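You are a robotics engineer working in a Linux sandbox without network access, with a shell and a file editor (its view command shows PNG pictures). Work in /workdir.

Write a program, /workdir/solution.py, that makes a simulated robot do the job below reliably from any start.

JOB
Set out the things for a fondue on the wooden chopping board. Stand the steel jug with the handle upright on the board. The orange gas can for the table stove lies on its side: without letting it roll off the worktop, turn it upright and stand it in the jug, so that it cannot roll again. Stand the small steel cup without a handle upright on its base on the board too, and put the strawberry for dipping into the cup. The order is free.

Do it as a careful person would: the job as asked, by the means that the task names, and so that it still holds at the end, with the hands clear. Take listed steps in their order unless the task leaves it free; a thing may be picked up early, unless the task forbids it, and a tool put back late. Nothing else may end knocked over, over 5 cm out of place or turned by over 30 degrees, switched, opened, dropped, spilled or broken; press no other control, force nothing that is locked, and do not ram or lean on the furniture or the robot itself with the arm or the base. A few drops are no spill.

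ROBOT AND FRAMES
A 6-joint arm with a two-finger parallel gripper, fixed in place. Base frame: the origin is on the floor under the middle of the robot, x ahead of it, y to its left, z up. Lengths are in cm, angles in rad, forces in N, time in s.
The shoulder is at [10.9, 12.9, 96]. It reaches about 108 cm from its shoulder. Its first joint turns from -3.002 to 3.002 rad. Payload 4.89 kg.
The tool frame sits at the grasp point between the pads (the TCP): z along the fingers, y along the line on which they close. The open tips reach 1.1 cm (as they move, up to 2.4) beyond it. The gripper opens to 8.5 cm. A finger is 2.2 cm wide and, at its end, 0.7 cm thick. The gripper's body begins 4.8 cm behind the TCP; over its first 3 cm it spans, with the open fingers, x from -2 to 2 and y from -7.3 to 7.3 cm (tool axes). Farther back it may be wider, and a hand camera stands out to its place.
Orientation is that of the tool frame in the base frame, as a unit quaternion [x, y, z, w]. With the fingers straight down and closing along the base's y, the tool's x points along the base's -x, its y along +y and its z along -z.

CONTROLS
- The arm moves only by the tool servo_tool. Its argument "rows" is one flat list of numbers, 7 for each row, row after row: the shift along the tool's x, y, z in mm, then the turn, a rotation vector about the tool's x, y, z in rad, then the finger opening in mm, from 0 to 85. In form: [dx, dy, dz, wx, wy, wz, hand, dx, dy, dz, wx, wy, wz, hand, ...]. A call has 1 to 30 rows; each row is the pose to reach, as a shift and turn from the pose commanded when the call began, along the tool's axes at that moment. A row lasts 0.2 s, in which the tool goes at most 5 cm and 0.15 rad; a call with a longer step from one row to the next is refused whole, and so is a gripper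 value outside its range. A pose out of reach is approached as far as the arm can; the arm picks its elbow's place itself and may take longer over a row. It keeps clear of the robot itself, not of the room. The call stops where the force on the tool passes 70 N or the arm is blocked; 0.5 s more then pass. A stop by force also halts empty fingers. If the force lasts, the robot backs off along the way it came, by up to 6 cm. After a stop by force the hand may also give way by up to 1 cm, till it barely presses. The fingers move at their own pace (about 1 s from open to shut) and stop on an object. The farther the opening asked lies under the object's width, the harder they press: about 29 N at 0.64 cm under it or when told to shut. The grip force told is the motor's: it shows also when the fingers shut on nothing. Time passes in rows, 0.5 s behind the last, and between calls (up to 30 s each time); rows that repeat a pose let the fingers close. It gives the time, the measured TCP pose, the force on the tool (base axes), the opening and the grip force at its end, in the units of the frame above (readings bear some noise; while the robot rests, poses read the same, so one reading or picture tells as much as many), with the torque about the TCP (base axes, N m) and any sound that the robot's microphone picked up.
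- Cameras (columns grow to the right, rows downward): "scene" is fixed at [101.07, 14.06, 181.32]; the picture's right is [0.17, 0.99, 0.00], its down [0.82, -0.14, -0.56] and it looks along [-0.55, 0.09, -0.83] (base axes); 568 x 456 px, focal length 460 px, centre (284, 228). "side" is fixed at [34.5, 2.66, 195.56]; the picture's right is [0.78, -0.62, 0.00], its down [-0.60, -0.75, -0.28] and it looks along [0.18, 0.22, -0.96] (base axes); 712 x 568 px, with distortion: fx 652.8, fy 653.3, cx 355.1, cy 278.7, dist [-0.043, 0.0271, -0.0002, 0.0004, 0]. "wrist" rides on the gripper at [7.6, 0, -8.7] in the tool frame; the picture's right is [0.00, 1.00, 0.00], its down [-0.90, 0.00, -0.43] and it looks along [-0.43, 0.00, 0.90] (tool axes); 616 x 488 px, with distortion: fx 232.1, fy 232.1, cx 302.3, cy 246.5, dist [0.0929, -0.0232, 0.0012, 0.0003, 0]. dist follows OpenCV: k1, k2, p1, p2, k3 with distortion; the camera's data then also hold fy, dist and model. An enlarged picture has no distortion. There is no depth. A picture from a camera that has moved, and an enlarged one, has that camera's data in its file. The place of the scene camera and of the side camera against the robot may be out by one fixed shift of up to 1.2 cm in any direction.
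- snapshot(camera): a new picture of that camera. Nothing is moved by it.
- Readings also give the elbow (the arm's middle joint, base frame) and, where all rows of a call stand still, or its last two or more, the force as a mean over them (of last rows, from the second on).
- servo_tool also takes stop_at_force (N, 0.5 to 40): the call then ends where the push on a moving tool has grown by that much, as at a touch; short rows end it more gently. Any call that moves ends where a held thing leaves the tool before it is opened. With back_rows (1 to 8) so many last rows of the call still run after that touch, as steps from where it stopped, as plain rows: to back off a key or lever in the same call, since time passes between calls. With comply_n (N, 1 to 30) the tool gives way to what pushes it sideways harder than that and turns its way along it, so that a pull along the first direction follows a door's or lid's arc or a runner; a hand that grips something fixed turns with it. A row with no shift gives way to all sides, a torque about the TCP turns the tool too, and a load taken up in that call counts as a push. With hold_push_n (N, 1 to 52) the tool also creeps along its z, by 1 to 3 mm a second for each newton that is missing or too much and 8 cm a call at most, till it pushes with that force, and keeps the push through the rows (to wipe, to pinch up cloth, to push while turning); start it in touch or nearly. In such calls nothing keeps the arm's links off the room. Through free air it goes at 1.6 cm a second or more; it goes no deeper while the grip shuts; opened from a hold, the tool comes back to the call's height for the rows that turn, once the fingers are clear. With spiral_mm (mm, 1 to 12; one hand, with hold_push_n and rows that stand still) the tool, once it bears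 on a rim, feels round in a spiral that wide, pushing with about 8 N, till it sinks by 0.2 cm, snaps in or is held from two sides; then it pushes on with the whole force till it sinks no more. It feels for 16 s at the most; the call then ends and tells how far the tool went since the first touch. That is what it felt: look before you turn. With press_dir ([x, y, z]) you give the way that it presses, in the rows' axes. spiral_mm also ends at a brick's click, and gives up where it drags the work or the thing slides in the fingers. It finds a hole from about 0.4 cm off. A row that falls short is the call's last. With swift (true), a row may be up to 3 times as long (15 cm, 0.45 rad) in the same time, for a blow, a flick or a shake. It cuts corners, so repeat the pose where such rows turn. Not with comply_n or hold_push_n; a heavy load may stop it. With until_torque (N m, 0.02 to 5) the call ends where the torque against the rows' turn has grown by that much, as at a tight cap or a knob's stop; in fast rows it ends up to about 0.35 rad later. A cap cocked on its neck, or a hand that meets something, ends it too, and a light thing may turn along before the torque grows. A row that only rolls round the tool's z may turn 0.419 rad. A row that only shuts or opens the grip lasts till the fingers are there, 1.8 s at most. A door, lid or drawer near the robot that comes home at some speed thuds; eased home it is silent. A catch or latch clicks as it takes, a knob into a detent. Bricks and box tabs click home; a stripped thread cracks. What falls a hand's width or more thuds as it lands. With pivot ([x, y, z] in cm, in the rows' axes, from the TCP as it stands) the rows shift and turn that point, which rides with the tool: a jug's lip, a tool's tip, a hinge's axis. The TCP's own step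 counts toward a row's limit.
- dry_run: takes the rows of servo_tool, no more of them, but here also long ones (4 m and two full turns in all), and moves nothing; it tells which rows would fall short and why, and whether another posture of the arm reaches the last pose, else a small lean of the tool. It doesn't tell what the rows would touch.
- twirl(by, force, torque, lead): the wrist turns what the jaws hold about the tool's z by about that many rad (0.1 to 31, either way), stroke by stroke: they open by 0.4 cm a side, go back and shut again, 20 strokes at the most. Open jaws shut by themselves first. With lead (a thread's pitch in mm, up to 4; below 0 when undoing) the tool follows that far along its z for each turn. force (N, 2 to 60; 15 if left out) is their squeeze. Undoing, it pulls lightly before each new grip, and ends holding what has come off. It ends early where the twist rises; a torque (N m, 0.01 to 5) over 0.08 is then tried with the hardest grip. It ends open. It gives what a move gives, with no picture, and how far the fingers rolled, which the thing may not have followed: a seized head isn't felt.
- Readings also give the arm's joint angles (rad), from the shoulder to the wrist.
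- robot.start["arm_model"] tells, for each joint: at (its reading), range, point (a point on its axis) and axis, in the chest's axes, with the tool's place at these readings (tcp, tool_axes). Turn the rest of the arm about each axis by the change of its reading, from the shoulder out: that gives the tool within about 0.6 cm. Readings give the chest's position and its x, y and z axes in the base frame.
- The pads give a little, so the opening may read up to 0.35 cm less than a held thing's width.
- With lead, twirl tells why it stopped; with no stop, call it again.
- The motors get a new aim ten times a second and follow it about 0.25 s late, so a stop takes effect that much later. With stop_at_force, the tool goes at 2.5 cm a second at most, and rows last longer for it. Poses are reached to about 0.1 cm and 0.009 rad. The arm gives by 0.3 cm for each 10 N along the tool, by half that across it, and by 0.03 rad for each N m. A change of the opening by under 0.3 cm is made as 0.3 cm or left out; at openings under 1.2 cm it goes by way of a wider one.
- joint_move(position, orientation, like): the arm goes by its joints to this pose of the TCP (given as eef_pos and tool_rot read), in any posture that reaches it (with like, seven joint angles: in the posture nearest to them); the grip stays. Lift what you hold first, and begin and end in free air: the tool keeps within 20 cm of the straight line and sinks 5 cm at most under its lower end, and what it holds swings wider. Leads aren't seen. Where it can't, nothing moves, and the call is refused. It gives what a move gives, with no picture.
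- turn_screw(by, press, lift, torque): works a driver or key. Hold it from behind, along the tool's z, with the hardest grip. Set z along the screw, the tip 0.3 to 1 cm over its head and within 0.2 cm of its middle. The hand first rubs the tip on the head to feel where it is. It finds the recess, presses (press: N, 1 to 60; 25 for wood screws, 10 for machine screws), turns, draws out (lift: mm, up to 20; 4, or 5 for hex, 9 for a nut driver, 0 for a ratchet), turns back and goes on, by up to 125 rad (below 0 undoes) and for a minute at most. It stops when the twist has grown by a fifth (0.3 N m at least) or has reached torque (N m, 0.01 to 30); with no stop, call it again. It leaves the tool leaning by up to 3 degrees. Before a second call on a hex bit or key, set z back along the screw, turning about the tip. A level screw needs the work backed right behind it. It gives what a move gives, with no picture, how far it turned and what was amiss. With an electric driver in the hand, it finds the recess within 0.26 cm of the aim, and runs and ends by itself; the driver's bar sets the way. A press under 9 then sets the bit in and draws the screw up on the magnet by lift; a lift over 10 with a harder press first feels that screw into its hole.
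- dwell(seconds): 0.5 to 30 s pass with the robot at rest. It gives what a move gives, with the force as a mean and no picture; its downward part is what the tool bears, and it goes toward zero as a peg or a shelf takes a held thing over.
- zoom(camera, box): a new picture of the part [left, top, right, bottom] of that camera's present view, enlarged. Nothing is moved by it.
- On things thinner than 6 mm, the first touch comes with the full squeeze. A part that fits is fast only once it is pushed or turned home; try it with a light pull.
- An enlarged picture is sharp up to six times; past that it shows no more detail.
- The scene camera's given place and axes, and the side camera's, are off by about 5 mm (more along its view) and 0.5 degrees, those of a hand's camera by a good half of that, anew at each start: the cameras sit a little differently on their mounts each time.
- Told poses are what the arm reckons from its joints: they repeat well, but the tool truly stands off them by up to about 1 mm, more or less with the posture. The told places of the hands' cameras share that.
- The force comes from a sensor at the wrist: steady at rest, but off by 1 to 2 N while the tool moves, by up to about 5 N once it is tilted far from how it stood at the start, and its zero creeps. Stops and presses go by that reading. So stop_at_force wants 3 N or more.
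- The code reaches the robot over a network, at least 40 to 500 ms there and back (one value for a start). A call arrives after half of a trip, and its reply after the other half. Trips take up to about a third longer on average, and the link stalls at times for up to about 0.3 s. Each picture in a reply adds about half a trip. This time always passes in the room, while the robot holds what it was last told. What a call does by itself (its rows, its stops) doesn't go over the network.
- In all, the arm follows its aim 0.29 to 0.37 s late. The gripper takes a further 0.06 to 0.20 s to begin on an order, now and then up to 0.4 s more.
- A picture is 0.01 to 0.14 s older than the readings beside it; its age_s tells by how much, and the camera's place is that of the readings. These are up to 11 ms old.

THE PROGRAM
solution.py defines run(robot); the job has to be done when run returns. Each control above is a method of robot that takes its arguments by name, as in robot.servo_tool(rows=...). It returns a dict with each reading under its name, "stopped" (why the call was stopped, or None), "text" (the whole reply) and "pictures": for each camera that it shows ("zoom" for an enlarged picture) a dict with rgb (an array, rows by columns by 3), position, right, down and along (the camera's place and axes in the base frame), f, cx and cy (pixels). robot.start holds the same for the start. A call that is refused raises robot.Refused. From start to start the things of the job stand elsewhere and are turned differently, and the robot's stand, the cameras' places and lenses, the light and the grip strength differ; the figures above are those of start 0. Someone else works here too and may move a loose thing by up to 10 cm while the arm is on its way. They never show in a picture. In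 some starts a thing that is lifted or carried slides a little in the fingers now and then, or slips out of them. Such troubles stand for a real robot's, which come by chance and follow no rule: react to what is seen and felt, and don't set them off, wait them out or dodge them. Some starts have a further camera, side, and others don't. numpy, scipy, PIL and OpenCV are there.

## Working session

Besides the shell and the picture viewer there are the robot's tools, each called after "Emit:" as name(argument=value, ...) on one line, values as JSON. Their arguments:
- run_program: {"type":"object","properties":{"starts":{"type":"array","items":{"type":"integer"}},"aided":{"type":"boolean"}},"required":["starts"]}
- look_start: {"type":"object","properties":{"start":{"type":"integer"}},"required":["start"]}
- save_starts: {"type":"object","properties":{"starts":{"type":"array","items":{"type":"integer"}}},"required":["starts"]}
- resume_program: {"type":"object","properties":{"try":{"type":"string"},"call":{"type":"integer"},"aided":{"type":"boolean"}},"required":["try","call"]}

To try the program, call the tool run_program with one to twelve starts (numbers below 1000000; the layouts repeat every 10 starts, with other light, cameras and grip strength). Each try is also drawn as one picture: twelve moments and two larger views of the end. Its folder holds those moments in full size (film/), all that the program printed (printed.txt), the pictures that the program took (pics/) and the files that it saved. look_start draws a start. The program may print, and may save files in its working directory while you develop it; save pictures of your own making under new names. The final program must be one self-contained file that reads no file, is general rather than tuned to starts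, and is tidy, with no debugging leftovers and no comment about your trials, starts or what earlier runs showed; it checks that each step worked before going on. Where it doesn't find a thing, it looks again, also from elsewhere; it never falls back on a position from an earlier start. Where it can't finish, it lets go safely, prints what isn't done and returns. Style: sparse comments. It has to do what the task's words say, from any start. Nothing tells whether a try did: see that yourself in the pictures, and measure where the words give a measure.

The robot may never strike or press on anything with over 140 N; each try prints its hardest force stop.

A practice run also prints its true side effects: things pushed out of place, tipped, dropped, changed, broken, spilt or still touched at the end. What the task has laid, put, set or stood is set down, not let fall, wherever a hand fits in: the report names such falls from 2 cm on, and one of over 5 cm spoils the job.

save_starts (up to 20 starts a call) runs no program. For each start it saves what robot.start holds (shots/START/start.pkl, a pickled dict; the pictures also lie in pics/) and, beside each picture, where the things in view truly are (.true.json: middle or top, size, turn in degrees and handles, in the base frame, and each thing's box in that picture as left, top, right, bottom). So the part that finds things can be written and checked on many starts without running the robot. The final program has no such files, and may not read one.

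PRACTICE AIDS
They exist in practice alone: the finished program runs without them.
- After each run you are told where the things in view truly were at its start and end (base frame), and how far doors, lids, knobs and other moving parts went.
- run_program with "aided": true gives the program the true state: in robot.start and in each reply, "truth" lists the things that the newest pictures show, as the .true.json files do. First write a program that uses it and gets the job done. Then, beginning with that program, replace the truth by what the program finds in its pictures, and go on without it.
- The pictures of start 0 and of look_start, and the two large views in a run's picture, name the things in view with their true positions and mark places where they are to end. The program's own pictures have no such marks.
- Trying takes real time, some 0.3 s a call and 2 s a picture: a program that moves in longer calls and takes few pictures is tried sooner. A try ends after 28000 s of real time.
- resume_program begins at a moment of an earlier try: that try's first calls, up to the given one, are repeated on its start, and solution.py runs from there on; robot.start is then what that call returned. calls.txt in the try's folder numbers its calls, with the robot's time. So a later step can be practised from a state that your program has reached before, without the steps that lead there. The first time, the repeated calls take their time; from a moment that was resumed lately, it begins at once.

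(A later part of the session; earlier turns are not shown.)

```bash
cd /workdir; cat src/a_head.py src/b_view.py
```

```text
"""Sets out the fondue things on the chopping board: jug, gas can in it, cup, strawberry in it.

Lengths are in cm, angles in rad. A pose is (x, y, z, yaw, tilt): the jaws close along a level
line, the hand camera looks towards yaw, and a positive tilt swings the fingers that way too.
"""
from dataclasses import dataclass
from functools import cached_property
from itertools import product

import cv2
import numpy as np
from scipy.signal import fftconvolve
from scipy.spatial.transform import Rotation

UP = np.array([0.0, 0.0, 1.0])
TAU = 2 * np.pi


@dataclass(frozen=True)
class Shape:
    rim: float
    foot: float
    height: float

    @property
    def taper(self):
        return (self.rim - self.foot) / self.height

    @property
    def girth(self):
        """How high its middle is when it lies on its side."""
        return (self.rim + RIM_BEAD + self.foot) / 2


JUG = Shape(rim=4.65, foot=4.15, height=12.0)
CUP = Shape(rim=3.47, foot=2.8, height=7.8)
BOWL = Shape(rim=9.75, foot=5.0, height=7.7)
RIM_BEAD, VESSEL_FLOOR = 0.15, 0.4
HANDLE_REACH, HANDLE_DROP, HANDLE_RADIUS, STRUT_GRIP = 7.9, 1.35, 0.45, 6.05
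BOARD_LENGTH, BOARD_WIDTH, BOARD_THICKNESS, BOARD_BEVEL = 45.0, 30.0, 2.5, 0.4
CAN_RADIUS, CAN_LENGTH = 3.2, 18.5
CAN_PROFILE = ([0.0, 15.5, 16.2, 17.0, 17.6, CAN_LENGTH], [3.2, 3.2, 2.9, 1.9, 1.05, 0.4])
BERRY_RADIUS = 1.4

OPEN = 8.5
WALL_WIDTHS, CUP_WIDTHS, CAN_WIDTHS = (0.15, 1.7), (5.8, 7.5), (5.85, 6.95)
MARGIN = 4.0
HIGH_HOVER, LOW_HOVER = 6.5, 1.5
CAN_GRIP = 14.0  # from the can's base, so that the fingers stay above the jug's rim
CAN_HOVER = JUG.height + 2.6
RIM_GRIP = 2.0  # deep enough for the bead of the rim to sit behind the pads
CUP_DIP = 2.85  # how far fingers that hold the strawberry fit into the cup


class Setback(Exception):
    """A step did not go as planned."""


# ---------------------------------------------------------------- geometry

def unit(v):
    return np.asarray(v, float) / np.linalg.norm(v, axis=-1, keepdims=True)


def heading(angle):
    angle = np.asarray(angle, float)
    return np.stack([np.cos(angle), np.sin(angle), np.zeros_like(angle)], -1)


def sloping(angle, pitch):
    return heading(angle) * np.cos(pitch) + UP * np.sin(pitch)


def bearing(v):
    return np.arctan2(v[..., 1], v[..., 0])


def turned(v, angle):
    return Rotation.from_rotvec(angle * UP).apply(v)


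def wrap(angle):
    return (angle + np.pi) % TAU - np.pi


def apart(a, b):
    return np.hypot(a[..., 0] - b[..., 0], a[..., 1] - b[..., 1])


def at_height(point, z):
    return np.array([point[0], point[1], z], float)


def turns(count):
    return np.arange(count) * TAU / count


def spokes_of(axis, count):
    first = unit(np.cross(axis, [0.48, 0.6, 0.64]))
    return heading(turns(count)) @ np.array([first, np.cross(axis, first), axis])


def corner_gap(a, b):
    """Signed distance from a corner, given those from its two faces."""
    return np.hypot(np.maximum(a, 0), np.maximum(b, 0)) + np.minimum(np.maximum(a, b), 0)


def tool_axes(yaw, tilt):
    ahead, tilt = heading(yaw), np.asarray(tilt, float)[..., None]
    z = ahead * np.sin(tilt) - UP * np.cos(tilt)
    x = -ahead * np.cos(tilt) - UP * np.sin(tilt)
    return np.stack([x, np.cross(z, x), z], -1)


def shifted(pose, shift):
    return pose + np.array([*shift, 0, 0])


def spaced(poses, step, turn=0.12):
    """The straight path through poses, in even steps, without its start."""
    path = []
    for a, b in zip(poses, poses[1:]):
        count = np.ceil(max(np.linalg.norm(b[:3] - a[:3]) / step, np.linalg.norm(b[3:] - a[3:]) / turn) - 1e-3)
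        path += [a + (b - a) * (k + 1) / count for k in range(int(count))]
    return np.array(path or [poses[-1]])


def fingertip(opening):
    """How far the tips reach beyond the TCP."""
    return float(np.interp(opening, [0.0, 3.0, 5.0, 6.4, 8.5], [2.4, 2.35, 2.1, 1.8, 1.1]))


def finger_balls(opening):
    """Balls (x, y, z, radius) that fill the fingers and the palm, in the tool frame."""
    half, tip = opening / 2, fingertip(opening)
    one = [(x, half + 0.4, tip - d, 0.45) for x in (-0.7, 0, 0.7) for d in (0.4, 1.2, 2.0, 2.8)]
    one += [(x, half + 0.7, tip - d, 0.6) for x in (-0.3, 0.3) for d in (1.4, 2.4, 3.4)]
    one += [(x, half + 0.7, tip - 4.7, 0.9) for x in (-1.0, 1.0)]
    one += [(0, (half + 2.3) * (1 - k) + 6.1 * k, tip - 4.9 - 4.8 * k, 0.95) for k in np.linspace(0, 1, 5)]
    for k in (0.33, 0.67):
        one += [(x, (half + 0.7) * (1 - k) + 1.3 * k, (tip - 4.7) * (1 - k) - 8 * k, 1.0) for x in (-1, 1)]
    one = np.array(one + [(0, 1.6, -7.0, 2.4)])
    return np.vstack([one, one * [1, -1, 1, 1]])


def hand_balls(opening):
    body = [(0, 0, z, 4.0) for z in (-11.0, -13.5, -16.0, -19.0)]
    camera = [(7.9, 0, -9.4, 2.3), (5.0, 0, -11.0, 1.3), (-4.3, 0, -9.5, 2.2)]
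    return np.vstack([finger_balls(opening), body, camera])


def as_balls(points, radius):
    return np.concatenate([points, np.full_like(points[..., :1], radius)], -1)


def placed(balls, position, axes):
    centres = position[..., None, :] + balls[:, :3] @ np.swapaxes(axes, -1, -2)
    return as_balls(centres, 0) + balls * [0, 0, 0, 1]


# ---------------------------------------------------------------- pictures

class View:
    """A picture with its camera model. Balls in `blockers` hide what lies behind them."""

    def __init__(self, picture, blockers=None):
        self.picture = picture
        self.rgb = np.asarray(picture["rgb"])
        self.eye = np.asarray(picture["position"], float)
        self.axes = np.column_stack([unit(picture[k]) for k in ("right", "down", "along")])
        self.focal = np.array([picture["f"], picture.get("fy", picture["f"])], float)
        self.centre = np.array([picture["cx"], picture["cy"]], float) - 0.5
        dist = picture.get("dist")
        self.dist = np.zeros(5) if dist is None else np.asarray(dist, float)
        self.blockers = blockers

    def remount(self, mount):
        """Corrects the camera by a shift and a turn along its own axes."""
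        self.eye = self.eye + self.axes @ mount[:3]
        self.axes = self.axes @ Rotation.from_rotvec(mount[3:]).as_matrix()
        self.__dict__.pop("clear", None)
        return self

    def as_seen(self, points, mount):
        """Where points would appear to this camera if it truly sat at `mount`."""
        local = (points - self.eye) @ self.axes - mount[:3]
        return self.eye + local @ Rotation.from_rotvec(mount[3:]).as_matrix() @ self.axes.T

    def distort(self, x, y):
        k1, k2, p1, p2, k3 = self.dist
        r = x * x + y * y
        gain = 1 + r * (k1 + r * (k2 + r * k3))
        return (x * gain + 2 * p1 * x * y + p2 * (r + 2 * x * x),
                y * gain + 2 * p2 * x * y + p1 * (r + 2 * y * y))

    def project(self, points):
        local = (np.asarray(points, float) - self.eye) @ self.axes
        depth = np.maximum(local[..., 2], 1e-3)
        x, y = local[..., 0] / depth, local[..., 1] / depth
        inside = x * x + y * y < 3.2
        x, y = self.distort(np.where(inside, x, 0), np.where(inside, y, 0))
        return np.where(inside[..., None], np.stack([x, y], -1) * self.focal + self.centre, -99.0)

    def rays(self, pixels):
        wanted = (np.asarray(pixels, float) - self.centre) / self.focal
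        xy = wanted.copy()
        for _ in range(8):
            xy += wanted - np.stack(self.distort(xy[..., 0], xy[..., 1]), -1)
        return unit(np.concatenate([xy, np.ones_like(xy[..., :1])], -1) @ self.axes.T)

    def on_plane(self, pixels, z):
        rays = self.rays(pixels)
        return self.eye + rays * ((z - self.eye[2]) / rays[..., 2:])

    def sample(self, feature, points):
        """Values of a feature at a 2D array of points, and whether each is in sight."""
        pixels = self.project(points).astype(np.float32)
        values = cv2.remap(getattr(self, feature), pixels, None, cv2.INTER_LINEAR, borderMode=cv2.BORDER_REPLICATE)
        return values, cv2.remap(self.clear, pixels, None, cv2.INTER_NEAREST) > 0

    def share(self, feature, centre, radius=0.7):
        """The mean of a feature over a small ball."""
        disc = radius * heading(turns(12)) @ self.axes.T
        return float(self.sample(feature, centre + np.array([disc, disc / 2]))[0].mean())

    def trace(self, features, points, across, reach):
        """How far across each point the nearby bright ridge ("shine") or falling edge of any feature lies."""
        pixel = np.linalg.norm(points - self.eye, axis=1) / self.focal[0]
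        shifts = np.linspace(-1, 1, 41) * np.maximum(reach, 2.5 * pixel)[:, None]
        responses = []
        for feature in features.split():
            width = (1.2 * pixel + (RIM_BEAD if feature == "shine" else 0))[:, None]
            (inner, _), (middle, seen), (outer, _) = (
                self.sample(feature, points[:, None] + (shifts + k * width)[..., None] * across[:, None])
                for k in (-1, 0, 1))
            responses.append(middle - np.maximum(inner, outer) if feature == "shine" else inner - outer)
        response = np.max(responses, 0) * seen * np.hanning(61)[10:51] ** 0.5
        near = np.abs(np.arange(41) - response.argmax(1)[:, None]) <= 6
        weights = np.maximum(response - 0.7 * response.max(1, keepdims=True), 0) * near + 1e-9
        return (weights * shifts).sum(1) / weights.sum(1), response.max(1), seen[:, 12:29].all(1), pixel

    @cached_property
    def clear(self):
        rows, columns = self.rgb.shape[:2]
        mask = np.ones((rows // 4, columns // 4), np.uint8)
        if self.blockers is not None:
            rays = self.rays(np.stack(np.meshgrid(*(np.arange(n) * 4 + 1.5 for n in mask.shape[::-1])), -1))
            offsets = self.blockers[:, :3] - self.eye
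            limit = np.sqrt(np.maximum((offsets ** 2).sum(1) - (self.blockers[:, 3] + 0.15) ** 2, 0))
            mask[(rays @ offsets.T > limit).any(-1)] = 0
            mask = cv2.morphologyEx(mask, cv2.MORPH_OPEN, np.ones((5, 5), np.uint8))
        mask = cv2.resize(mask, (columns, rows), interpolation=cv2.INTER_NEAREST)
        mask[[0, 1, -2, -1], :] = mask[:, [0, 1, -2, -1]] = 0
        return mask

    @cached_property
    def smooth(self):
        return cv2.GaussianBlur(self.rgb.astype(np.float32), (0, 0), 0.7)

    @cached_property
    def light(self):
        return np.log(self.smooth.mean(-1) + 25)

    @cached_property
    def shade(self):
        return -self.light

    @cached_property
    def shine(self):
        return np.log(self.smooth[..., 1:].mean(-1) + 40)

    @cached_property
    def hsv(self):
        hue, saturation, value = np.moveaxis(cv2.cvtColor(self.smooth / 255, cv2.COLOR_RGB2HSV), -1, 0)
        return np.where(hue > 300, hue - 360, hue), saturation, value

    def colour(self, low, high, saturation, value):
        h, s, v = self.hsv
        return ((h > low) & (h < high) & (s > saturation) & (v > value)).astype(np.float32)

    @cached_property
    def warmth(self):
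        return (self.smooth[..., 0] - self.smooth[..., 2]) / 128

    @cached_property
    def chill(self):
        return -self.warmth

    @cached_property
    def wood(self):
        return np.clip((self.warmth - 0.45) / 0.3, 0, 1) * self.colour(29, 64, 0.3, 0.6)

    @cached_property
    def red(self):
        return self.colour(-20, 14, 0.55, 0.18)

    @cached_property
    def dim_red(self):
        return self.colour(-20, 14, 0.55, 0.06)

    @cached_property
    def green(self):
        return self.colour(68, 140, 0.45, 0.2)

    @cached_property
    def yellow(self):
        return self.colour(40, 66, 0.25, 0.75)

    @cached_property
    def amber(self):
        return self.colour(18, 40, 0.75, 0.2)

    @cached_property
    def redness(self):
        return (self.smooth[..., 0] - self.smooth[..., 1]) / 80

    @cached_property
    def orange(self):
        """Near 1 on the can, near 0 on the board, the worktop and steel."""
        red, green, _ = np.moveaxis(self.smooth, -1, 0)
        return np.clip(((red - green) / (red + 20) - 0.21) / 0.09, 0, 1) * self.colour(13, 38, 0.42, 0.3)

    @cached_property
    def bright_orange(self):
        lit = self.orange * np.clip((self.hsv[2] - 0.6) / 0.15, 0, 1)
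        return cv2.morphologyEx(lit, cv2.MORPH_CLOSE, np.ones((5, 5), np.uint8))


class Map:
    """A square seen from above, in which several views vote for where a thing is."""

    def __init__(self, centre, half, step=0.25):
        self.step = step
        ticks = np.arange(-half, half + step / 2, step)
        self.points = np.stack(np.meshgrid(centre[0] + ticks, centre[1] + ticks, [0.0]), -1)[:, :, 0]

    def offsets(self, half):
        count = int(np.ceil(half / self.step))
        ticks = np.arange(-count, count + 1) * self.step
        return ticks[None, :] + 1j * ticks[:, None]

    def blend(self, views, z, feature):
        total, count = 0.0, 0.5 if len(views) > 1 else 0.01
        for view in views:
            image, seen = view.sample("light" if feature == "edges" else feature, self.points + z * UP)
            if feature == "edges":
                slope = cv2.Scharr(image, -1, 1, 0, scale=1 / 32) + 1j * cv2.Scharr(image, -1, 0, 1, scale=1 / 32)
                image = slope ** 2 / (np.abs(slope) ** 2 + (0.14 * self.step) ** 2)
            total, count = total + image * seen, count + seen
        return total / count

    def match(self, image, inside, outside=None, weight=1.0):
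        kernel = inside / np.abs(inside).sum() - (0 if outside is None else weight * outside / outside.sum())
        return fftconvolve(image, kernel[::-1, ::-1], mode="same").real

    def rings(self, views, z, radius):
        d = self.offsets(radius + 1)
        kernel = np.exp(-((np.abs(d) - radius) / 0.3) ** 2 - 2j * np.angle(d))
        return self.match(self.blend(views, z, "edges"), kernel)

    def discs(self, views, z, feature, radius, weight=1.0):
        d = np.abs(self.offsets(radius + 2.2))
        return self.match(self.blend(views, z, feature), d < radius, (d > radius + 0.9) & (d < radius + 2.2), weight)

    def bars(self, views, z, feature, half_length, half_width, count, weight=1.0):
        """The best score of a bar at each place, and its direction. Edges count where they run along it."""
        image, scores = self.blend(views, z, feature), []
        for angle in turns(count) / 2:
            d = self.offsets(np.hypot(half_length, half_width) + 4) * np.exp(-1j * angle)
            beyond = np.maximum(np.abs(d.real) - half_length, np.abs(d.imag) - half_width)
            aligned = -image * np.exp(-2j * angle) if feature == "edges" else image
            scores.append(self.match(aligned, beyond < 0, (beyond > 0.5) & (beyond < 2.5), weight))
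        return np.max(scores, 0), np.argmax(scores, 0) * np.pi / count

    def peak(self, scores, z, *extras):
        index = np.unravel_index(np.argmax(scores), scores.shape)
        return (float(scores[index]), self.points[index] + z * UP, *(extra[index] for extra in extras))

    def peaks(self, count, least, scores, z, *extras):
        for _ in range(count):
            score, point, *rest = self.peak(scores, z, *extras)
            if score > least:
                yield point, *rest
            scores = np.where(apart(self.points, point) < 6, -1, scores)


def fit(outline, guess, spread, views, feature, reaches=(0.8, 0.4, 0.25), contrast=0.1):
    """Fits the parameters of outline(parameters, view) -> (points, across, used) to edges.

    Gives the parameters and the share of the outline in sight that the pictures bear out.
    """
    guess, spread = np.array(guess, float), np.array(spread, float)
    parameters, support = guess.copy(), 0.0
    for reach in reaches:
        parts = []
        for view in views:
            points, across, used = outline(parameters, view)
            gap, strength, seen, pixel = view.trace(feature, points, across, reach)
            slopes = [((outline(parameters + nudge, view)[0] - points) * across).sum(1) * 100
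                      for nudge in np.diag(spread / 100)]
            parts.append(np.column_stack([gap, strength > contrast, pixel, *slopes])[used & seen])
        table = np.vstack(parts)
        gap, found, pixel, slopes = table[:, 0], table[:, 1], table[:, 2], table[:, 3:]
        if found.sum() < 12:
            return parameters, 0.0
        noise, step = 0.03 + 0.5 * pixel, np.zeros(len(guess))
        for slack in (reach, reach / 2, reach / 4, 0, 0, 0):
            miss = gap - slopes @ step
            weights = found / noise ** 2 / (1 + (miss / (noise + slack)) ** 2) ** 2
            step = np.linalg.solve(slopes.T * weights @ slopes + 4 * np.eye(len(guess)),
                                   slopes.T * weights @ gap + 4 * (guess - parameters) / spread)
        parameters = parameters + step * spread
        support = float((found * (np.abs(gap - slopes @ step) < 0.06 + noise)).sum() / max(len(gap), 30))
    return parameters, support
```

```bash
cd /workdir; cat src/c_things.py
```

```text
def facing(points, tangents, outward, eye):
    """Unit vectors across an outline as the eye sees it, pointing outward."""
    across = unit(np.cross(tangents, eye - points))
    return across * np.where((across * outward).sum(-1, keepdims=True) < 0, -1, 1)


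def flanks(base, axis, along, radius, slope, eye):
    """The two side outlines of a round body, given its radius and slope at places along the axis."""
    height = (eye - base) @ axis
    toward = eye - base - height * axis
    cosine = (radius + slope * (height - along)) / np.linalg.norm(toward)
    near = np.clip(cosine, -1, 1)[:, None]
    for sign in (-1, 1):
        spokes = near * unit(toward) + sign * np.sqrt(1 - near ** 2) * unit(np.cross(axis, toward))
        yield (base + along[:, None] * axis + radius[:, None] * spokes,
               unit(spokes - slope[:, None] * axis), np.abs(cosine) < 0.98)


def joined(parts):
    return tuple(np.concatenate(part) for part in zip(*parts))


def finger_outline(position, axes, eye):
    """The edges of the wide open pads that stand out against what lies below."""
    far = [(-1.1, OPEN / 2, z, 0, 0, 1, -1, 0, 0) for z in np.linspace(-2.0, 0.2, 14)]
    end = [(x, OPEN / 2, 1.1, 1, 0, 0, 0, 0, 1) for x in np.linspace(-0.5, 0.5, 10)]
    front = [(0.93, OPEN / 2 + y, 0.99, 0, 1, 0, 0, 0, 1) for y in np.linspace(0.25, 0.55, 6)]
    one = np.array(far + end + front).reshape(-1, 3, 3)
    points, tangents, outward = np.moveaxis(np.vstack([one, one * [1, -1, 1]]) @ axes.T, 1, 0)
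    return position + points, facing(position + points, tangents, -outward, eye), np.ones(len(points), bool)


# ---------------------------------------------------------------- things
# As obstacles they are rods (start, axis, length, radius); as loads they are balls.

def post(point, bottom, top, radius):
    return point + bottom * UP, UP, top - bottom, radius


@dataclass
class Board:
    centre: np.ndarray  # of the top face
    angle: float

    def inset(self, points):
        """How far points lie inside the edges, seen from above."""
        offsets = points[..., :3] - self.centre
        return -corner_gap(np.abs(offsets @ heading(self.angle)) - BOARD_LENGTH / 2,
                           np.abs(offsets @ heading(self.angle + np.pi / 2)) - BOARD_WIDTH / 2)

    def outline(self, eye):
        """The top edges whose side faces are turned away from the eye."""
        sides = np.repeat(np.arange(4), 24)
        outward = heading(self.angle + sides * np.pi / 2)
        along, halves = np.cross(UP, outward), np.array([BOARD_LENGTH, BOARD_WIDTH]) / 2
        points = self.centre + outward * (halves[sides % 2, None] - BOARD_BEVEL) - BOARD_BEVEL * UP
        points = points + along * (halves[1 - sides % 2] * np.tile(np.linspace(-0.92, 0.92, 24), 4))[:, None]
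        across = facing(points, along, outward, eye)
        return points + BOARD_BEVEL * across, across, ((eye - points) * outward).sum(1) < 0


@dataclass
class Vessel:
    shape: Shape
    foot: np.ndarray
    votes: np.ndarray = None  # for each way that a handle may point

    @property
    def handle(self):
        return None if self.votes is None else turns(len(self.votes))[self.votes.argmax()]

    @property
    def centre(self):
        return self.foot + UP * self.shape.height / 2

    @property
    def top(self):
        return self.foot[2] + self.shape.height

    def outline(self, eye, beyond=0.0):
        spokes = heading(turns(72))
        points = at_height(self.foot, self.top - RIM_BEAD) + self.shape.rim * spokes
        across = facing(points, np.cross(UP, spokes), spokes, eye)
        return points + beyond * across, across, np.ones(72, bool)

    def handle_votes(self, view):
        """How clearly edges run outward from the rim, all the way round. Near views count more."""
        area = Map(self.foot, 9, 0.125)
        edges, d = area.blend([view], self.top - HANDLE_DROP, "edges"), area.offsets(9)
        votes = []
        for angle in turns(120):
            local = d * np.exp(-1j * angle)
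            bar = (np.abs(local.real - 6.5) < 1.3) & (np.abs(local.imag) < 0.7)
            votes.append(-(edges[bar] * np.exp(-2j * angle)).real.mean())
        return np.array(votes) * min(20 / np.linalg.norm(view.eye - at_height(self.foot, self.top)), 1) ** 3

    def moved(self, foot, turn):
        votes = None if self.votes is None else np.roll(self.votes, round(turn / TAU * len(self.votes)))
        return Vessel(self.shape, foot, votes)

    def shows_red(self, view):
        """Whether the strawberry, or its image in the steel, is seen through the mouth."""
        mouth = at_height(self.foot, self.top)
        values, seen = view.sample("dim_red", mouth + np.linspace(0.5, 3.0, 6)[:, None, None] * heading(turns(24)))
        return unit(view.eye - mouth)[2] > 0.8 and (values * seen).mean() > 0.03

    def rods(self):
        shape = self.shape
        count = int(np.ceil((shape.rim - shape.foot) / 0.6))
        return [post(self.foot, shape.height * k / count, shape.height * (k + 1) / count,
                     shape.foot + RIM_BEAD + (shape.rim - shape.foot) * (k + 1) / count) for k in range(count)]

    def handle_rods(self):
        if self.handle is None:
            return []
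        return [post(self.foot + r * heading(self.handle), 1, self.shape.height - 1, 0.9) for r in (5.6, 6.8, 8.0)]

    def balls(self):
        shape = self.shape
        points = [self.foot + UP * shape.height * k + heading(turns(12)) * (shape.foot * (1 - k) + shape.rim * k)
                  for k in (0, 0.5, 1)]
        if self.handle is not None:
            points.append([self.foot + 8.5 * heading(self.handle) + UP * z for z in (2.0, 6.0, 10.5)])
        return as_balls(np.vstack(points), 0)


@dataclass
class Tipped:
    """A vessel that lies on its side."""
    shape: Shape
    centre: np.ndarray
    axis: np.ndarray  # from its base to its mouth
    roll: float = None  # of the handle, from its left side over the top

    @property
    def base(self):
        return self.centre - self.axis * self.shape.height / 2

    @property
    def mouth(self):
        return self.centre + self.axis * (self.shape.height / 2 - RIM_BEAD)

    @property
    def foot(self):
        return self.centre - self.shape.girth * UP

    @property
    def left(self):
        return unit(np.cross(UP, self.axis))

    @property
    def strut(self):
        """Where the handle's upper part starts on the axis, and the way that it points."""
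        outward = np.cos(self.roll) * self.left + np.sin(self.roll) * np.cross(self.axis, self.left)
        return self.base + (self.shape.height - HANDLE_DROP) * self.axis, outward

    def moved(self, foot, turn):
        return Tipped(self.shape, foot + self.centre - self.foot, turned(self.axis, turn), self.roll)

    def handle_points(self):
        """Points along the handle's grip, from its free end, and then along its strut."""
        if self.roll is None:
            return np.zeros((0, 3))
        root, outward = self.strut
        grip = np.linspace(7.0, 1.2, 10)[:, None]
        return root + np.vstack([(HANDLE_REACH + JUG.taper * (4.2 - grip)) * outward - grip * self.axis,
                                 np.linspace(5.2, 6.8, 6)[:, None] * outward])

    def outline(self, eye):
        shape, spokes = self.shape, spokes_of(self.axis, 60)
        along, slope = np.linspace(0.1, 0.9, 10) * shape.height, np.full(10, shape.taper)
        parts = list(flanks(self.base, self.axis, along, shape.foot + slope * along, slope, eye))
        for sign, radius in ((-1, shape.foot), (1, shape.rim + RIM_BEAD / 2)):
            points = self.centre + sign * self.axis * shape.height / 2 + radius * spokes
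            parts.append((points, facing(points, np.cross(self.axis, spokes), sign * self.axis, eye),
                          (unit(eye - points) * spokes).sum(1) > 0.4))
        return joined(parts if self.roll is None else parts + [self.handle(eye)])

    def handle(self, eye):
        points, outward = self.handle_points(), self.strut[1]
        across = facing(points, np.array([self.axis] * 10 + [outward] * 6), outward + self.axis, eye)
        aside = ((points - self.centre) * unit(np.cross(eye - points, self.axis))).sum(1)
        in_sight = (np.abs(aside) > self.shape.rim + 0.5) | (unit(eye - points) @ outward > 0)
        return joined([(points + HANDLE_RADIUS * sign * across, sign * across, in_sight) for sign in (-1, 1)])

    def rim(self, eye):
        spokes = spokes_of(self.axis, 60)
        points = self.mouth + self.shape.rim * spokes
        return points, facing(points, np.cross(self.axis, spokes), spokes, eye), unit(eye - points) @ self.axis > 0.15

    def rods(self):
        return [(self.base, self.axis, self.shape.height, self.shape.rim + RIM_BEAD)]

    def handle_rods(self):
        return [(self.handle_points()[0], self.axis, 5.6, HANDLE_RADIUS)]

    def balls(self):
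        spokes = spokes_of(self.axis, 12)
        rings = self.base + self.shape.foot * spokes, self.mouth + self.shape.rim * spokes
        return as_balls(np.vstack([*rings, self.handle_points()[::3]]), 0)


@dataclass
class Can:
    base: np.ndarray
    axis: np.ndarray

    @property
    def centre(self):
        return self.base + self.axis * CAN_LENGTH / 2

    @property
    def foot(self):
        return self.base if self.standing else self.centre - CAN_RADIUS * UP

    @property
    def standing(self):
        return self.axis[2] > 0.7

    def moved(self, foot, turn):
        return Can(foot + turned(self.base - self.foot, turn), turned(self.axis, turn))

    def outline(self, eye, above=-np.inf):
        along = np.concatenate([np.linspace(0.8, 15, 20), np.linspace(15.8, 18.3, 10)])
        radius = np.interp(along, *CAN_PROFILE)
        slope = (np.interp(along + 0.1, *CAN_PROFILE) - np.interp(along - 0.1, *CAN_PROFILE)) / 0.2
        parts = list(flanks(self.base, self.axis, along, radius, slope, eye))
        spokes = spokes_of(self.axis, 36)
        rim = self.base + (CAN_RADIUS - 0.1) * spokes
        parts.append((rim, facing(rim, np.cross(self.axis, spokes), spokes - self.axis, eye),
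                      (((eye - rim) * spokes).sum(1) > 0) == ((eye - self.base) @ self.axis > 0)))
        shoulder = self.base + 15.7 * self.axis + (CAN_RADIUS - 0.08) * spokes
        parts.append((shoulder, facing(shoulder, np.cross(self.axis, spokes), spokes, eye),
                      (((eye - shoulder) * spokes).sum(1) < 0) & (unit(eye - shoulder) @ self.axis > 0.85)))
        points, across, used = joined(parts)
        return points, across, used & (points[:, 2] > above)

    def core(self):
        return self.base + np.linspace(2.0, 15.3, 10)[:, None] * self.axis

    def rods(self):
        return [(self.base, self.axis, 16.6, CAN_RADIUS), (self.base, self.axis, CAN_LENGTH, 1.4)]

    def balls(self):
        rim = self.base + CAN_RADIUS * spokes_of(self.axis, 12)
        return np.vstack([as_balls(self.core()[1:], CAN_RADIUS), as_balls(rim, 0)])


@dataclass
class Berry:
    centre: np.ndarray
    angle: float = 0.0  # of its long axis

    @property
    def foot(self):
        return self.centre - BERRY_RADIUS * UP

    def moved(self, foot, turn):
        return Berry(foot + BERRY_RADIUS * UP, self.angle + turn)

    def askew(self, yaw):
        return abs(np.sin(yaw - self.angle))

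    def rods(self):
        return [post(self.centre, -BERRY_RADIUS, BERRY_RADIUS, 1.8)]

    def balls(self):
        return as_balls(self.centre[None], BERRY_RADIUS)


def berry_pixels(view, centre):
    """The red and the green pixels of the fruit that lies at about `centre`."""
    reach = 2.6 * view.focal[0] / np.linalg.norm(centre - view.eye)
    window = np.zeros(view.rgb.shape[:2], np.uint8)
    cv2.circle(window, tuple(int(v) for v in view.project(centre)), int(1.2 * reach), 1, -1)
    fruit = ((view.red + view.green) * window).astype(np.uint8)
    count, labels, stats, _ = cv2.connectedComponentsWithStats(
        cv2.morphologyEx(fruit, cv2.MORPH_CLOSE, np.ones((5, 5), np.uint8)))
    blob = labels == (1 + stats[1:, cv2.CC_STAT_AREA].argmax() if count > 1 else -1)
    return (np.argwhere(blob * colour)[:, ::-1] for colour in (view.red, view.green))


def measure_berry(view, centre):
    red, green = berry_pixels(view, centre)
    if len(red) < 12 or not view.sample("red", centre + heading(turns(8))[None])[1].all():
        return None
    pixels = np.vstack([red, green])
    middle, size, _ = cv2.minAreaRect(view.on_plane(pixels, centre[2])[:, :2].astype(np.float32))
    if not 2.0 < min(size) < 3.8:
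        return None
    centre = at_height(middle, centre[2])
    if len(green) > 0.05 * len(red):
        return Berry(centre, bearing(view.on_plane(green, centre[2] + 0.3).mean(0) - centre))
    rays = view.rays(pixels)
    sight = rays.mean(0)
    longest = np.linalg.svd(rays - sight, full_matrices=False)[2][0]
    return Berry(centre, bearing(longest - sight * longest[2] / sight[2]))


class Scene:
    """What is known of the board, the things of the job and the clutter around them."""

    def __init__(self, board):
        self.board = board
        self.things = dict.fromkeys(("jug", "can", "cup", "berry"))
        self.clutter = []

    @property
    def worktop(self):
        return self.board.centre[2] - BOARD_THICKNESS

    def level(self, point):
        return self.board.centre[2] if self.board.inset(point) > 0 else self.worktop

    def levels(self, area):
        """The worktop's and the board's height, each with the places where things rest on it."""
        inset = self.board.inset(area.points)
        both = (self.worktop, inset < 0), (self.board.centre[2], inset > 0)
        return [(level, there) for level, there in both if there.any()]

    def find(self, name, views, centre, half):
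        known = self.things[name]
        if name == "berry":
            found = self.find_berry(views, Map(centre, half))
        elif name == "can":
            found = self.find_can(views, Map(centre, half + 10, 0.5), known)
        else:
            shape = JUG if name == "jug" else CUP
            found = self.find_vessel(shape, views, Map(centre, half), known)
            if not found and (len(views) > 1 or isinstance(known, Tipped)):
                found = self.find_tipped(shape, views, Map(centre, half + 5, 0.5), known)
        return max(found, key=lambda pair: pair[0])[1] if found else None

    def find_vessel(self, shape, views, area, known):
        found = []
        for level, there in self.levels(area):
            scores = area.rings(views, level + shape.height - RIM_BEAD, shape.rim) * there
            peaks = [area.peak(scores, level)]
            if isinstance(known, Vessel) and abs(known.foot[2] - level) < 1 and apart(peaks[0][1], known.foot) > 1:
                peaks.append(area.peak(np.where(apart(area.points, known.foot) < 1, scores, -1), level))
            for score, foot in peaks:
                grey = 0.0
                if level > self.worktop:
                    foot, grey = fit(lambda p, view: Vessel(shape, p).outline(view.eye, RIM_BEAD),
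                                     foot, [0.5, 0.5, 0.1], views, "chill", (0.5, 0.3), 0.15)
                foot, bright = fit(lambda p, view: Vessel(shape, p).outline(view.eye), foot, [0.5, 0.5, 0.1],
                                   views, "shine", (0.3,) if grey > 0.5 else (0.5, 0.3), 0.04)
                support = max(grey, bright)
                if support > 0.3 and score + support > 0.75:
                    found.append((score + support, Vessel(shape, foot)))
        return found

    def find_tipped(self, shape, views, area, known):
        """Its wall mirrors the ceiling in bright streaks along the axis. It may lean on the board's edge."""
        def lying(p):
            return Tipped(shape, p[:3], sloping(*p[3:5]), p[5] if shape is JUG else None)

        guesses, found = [], []
        for level, there in self.levels(area):
            scores, angles = area.bars(views, level + 1.5 * shape.girth, "edges", shape.height / 2, 0.8 * shape.girth,
                                       18, 0.5)
            for centre, angle in area.peaks(5, 0.1, scores * there, level + shape.girth, angles):
                props = (0, -0.2, 0.2) if -shape.height / 2 < self.board.inset(centre) < 0 else (0,)
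                guesses += [(centre, angle + turn, prop) for turn, prop in product((0, np.pi), props)]
        if isinstance(known, Tipped):
            prop = round((known.axis[2] - shape.taper) / 0.2) * 0.2
            guesses.append((at_height(known.centre, self.level(known.centre) + shape.girth), bearing(known.axis), prop))
        for (centre, way, prop), side in product(guesses, (1, -1) if shape is JUG else (1,)):
            centre = centre + UP * abs(prop) * shape.height / 2
            drop = centre[2] - self.level(centre + 7 * side * heading(way + np.pi / 2)) - HANDLE_RADIUS
            guess = [*centre, way, shape.taper + RIM_BEAD / shape.height + prop,
                     np.arctan2(-drop, side * np.sqrt(max(HANDLE_REACH ** 2 - drop ** 2, 1)))]
            spread = [2, 2, 0.6, 0.2, 0.1, 0.15] if prop else [2, 2, 0.08, 0.2, 0.01, 0.03]
            p, wall = fit(lambda p, view: lying(p).outline(view.eye), guess, spread, views, "light chill shade",
                          (2.0, 1.2, 0.7, 0.4))
            if wall > 0.45:
                parts = [(Tipped.rim, "shine", 0.04)] + [(Tipped.handle, "light chill", 0.1)] * (shape is JUG)
                details = [fit(lambda p, view: part(lying(p), view.eye), p, [0.2, 0.2, 0.1, 0.03, 0.01, 0.01],
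                               views, features, (0.4, 0.3), contrast)[1] for part, features, contrast in parts]
                found.append((wall + sum(details) / 3 - abs(prop) / 4, lying(p)))
        return [(score, vessel) for score, vessel in found if score > 0.6]

    def find_can(self, views, area, known):
        found = []
        for level, there in self.levels(area):
            def lying(p):
                axis = sloping(*p[3:])
                return Can(p[:3] - axis * CAN_LENGTH / 2, axis)

            def standing(p):
                return Can(at_height(p, level + VESSEL_FLOOR / 2), unit([p[2], p[3], 1]))

            scores, angles = area.bars(views, level + CAN_RADIUS, "bright_orange", 8.6, 3.0, 18, 2.0)
            guesses = [(centre + 0.6 * heading(way), way)
                       for centre, angle in area.peaks(3, 0.15, scores * there, level + CAN_RADIUS, angles)
                       for way in (angle, angle + np.pi)]
            if known is not None and not known.standing and abs(known.foot[2] - level) < 1:
                guesses.append((known.centre, bearing(known.axis)))
            for centre, way in guesses:
                p, support = fit(lambda p, view: lying(p).outline(view.eye), [*centre, way, 0],
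                                 [1.5, 1.5, 0.15, 0.2, 0.02], views, "redness", (1.4, 0.7, 0.3), 0.12)
                found.append((support, lying(p)))
            for centre, in area.peaks(2, 0.2, area.discs(views, level + 15, "bright_orange", 2.8, 1.5) * there, level):
                p, support = fit(lambda p, view: standing(p).outline(view.eye, level + JUG.height),
                                 [*centre[:2], 0, 0], [1.5, 1.5, 0.02, 0.02], views, "redness", (1.4, 0.7, 0.3), 0.12)
                found.append((support, standing(p)))
        return [(support + 0.1 * (known is not None and np.linalg.norm(can.base - known.base) < 1), can)
                for support, can in found if support > 0.55]

    def find_berry(self, views, area):
        found, cup = [], self.things["cup"]
        if isinstance(cup, Vessel) and any(cup.shows_red(view) for view in views):
            found.append((1.0, Berry(cup.foot + (VESSEL_FLOOR + BERRY_RADIUS) * UP)))
        for level, there in self.levels(area):
            z = level + BERRY_RADIUS
            score, centre = area.peak(area.discs(views, z, "red", 1.3) * there, z)
            for view in sorted(views, key=lambda v: np.linalg.norm(v.eye - centre)) if score > 0.35 else ():
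                berry = measure_berry(view, centre)
                if berry is not None:
                    found.append((score, berry))
                    break
        return found

    def find_clutter(self, views, centre, half):
        area, level = Map(centre, half), self.worktop
        self.clutter = []
        score, foot = area.peak(area.rings(views, level + BOWL.height - 0.1, BOWL.rim), level)
        if score > 0.25:
            self.clutter += Vessel(BOWL, foot).rods()
        score, foot = area.peak(area.discs(views, level + 11.8, "wood", 6.0), level)
        if score > 0.45:
            self.clutter.append(post(foot, 0, 12, 6.3))
        oil = area.discs(views, level + 22.5, "yellow", 1.5) * (area.discs(views, level + 16, "amber", 2.0) > 0.2)
        for scores, height in ((oil, 23), (area.discs(views, level + 18.3, "red", 1.5), 20)):
            score, foot = area.peak(scores, level)
            if score > 0.3:
                self.clutter += [post(foot, 0, height - 5, 3.3), post(foot, height - 5, height, 2.2)]

    def gaps(self, balls, skip=()):
        """The room left around each set of balls. Height above board and worktop counts extra."""
        rods = list(self.clutter)
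        for name, thing in self.things.items():
            if thing is not None:
                rods += [] if name in skip else thing.rods()
                rods += thing.handle_rods() if name == "jug" else []
        z, radius = balls[..., 2], balls[..., 3]
        gaps = np.minimum(1.6 * (z - radius - self.worktop),
                          corner_gap(-self.board.inset(balls) - radius, 1.6 * (z - radius - self.board.centre[2])))
        for start, axis, length, girth in rods:
            offsets = balls[..., :3] - start
            along = offsets @ axis
            aside = np.sqrt(np.abs(np.einsum("...i,...i", offsets, offsets) - along ** 2))
            gaps = np.minimum(gaps, corner_gap(aside - girth, np.maximum(along - length, -along)) - radius)
        return gaps.min(-1)


def find_board(views, around):
    area = Map(around, 50, 1.0)
    peaks = []
    for z in around[2] + np.arange(-15, 16, 3):
        scores, angles = area.bars(views, z, "wood", BOARD_LENGTH / 2, BOARD_WIDTH / 2, 24)
        peaks.append(area.peak(scores, z, angles))
    _, centre, angle = max(peaks, key=lambda peak: peak[0])
    p, support = fit(lambda p, view: Board(p[:3], p[3]).outline(view.eye),
                     [*centre, angle], [3, 3, 4, 0.1], views, "warmth", (3, 1.5, 0.7, 0.4))
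    return Board(p[:3], p[3]) if support > 0.6 else None
```

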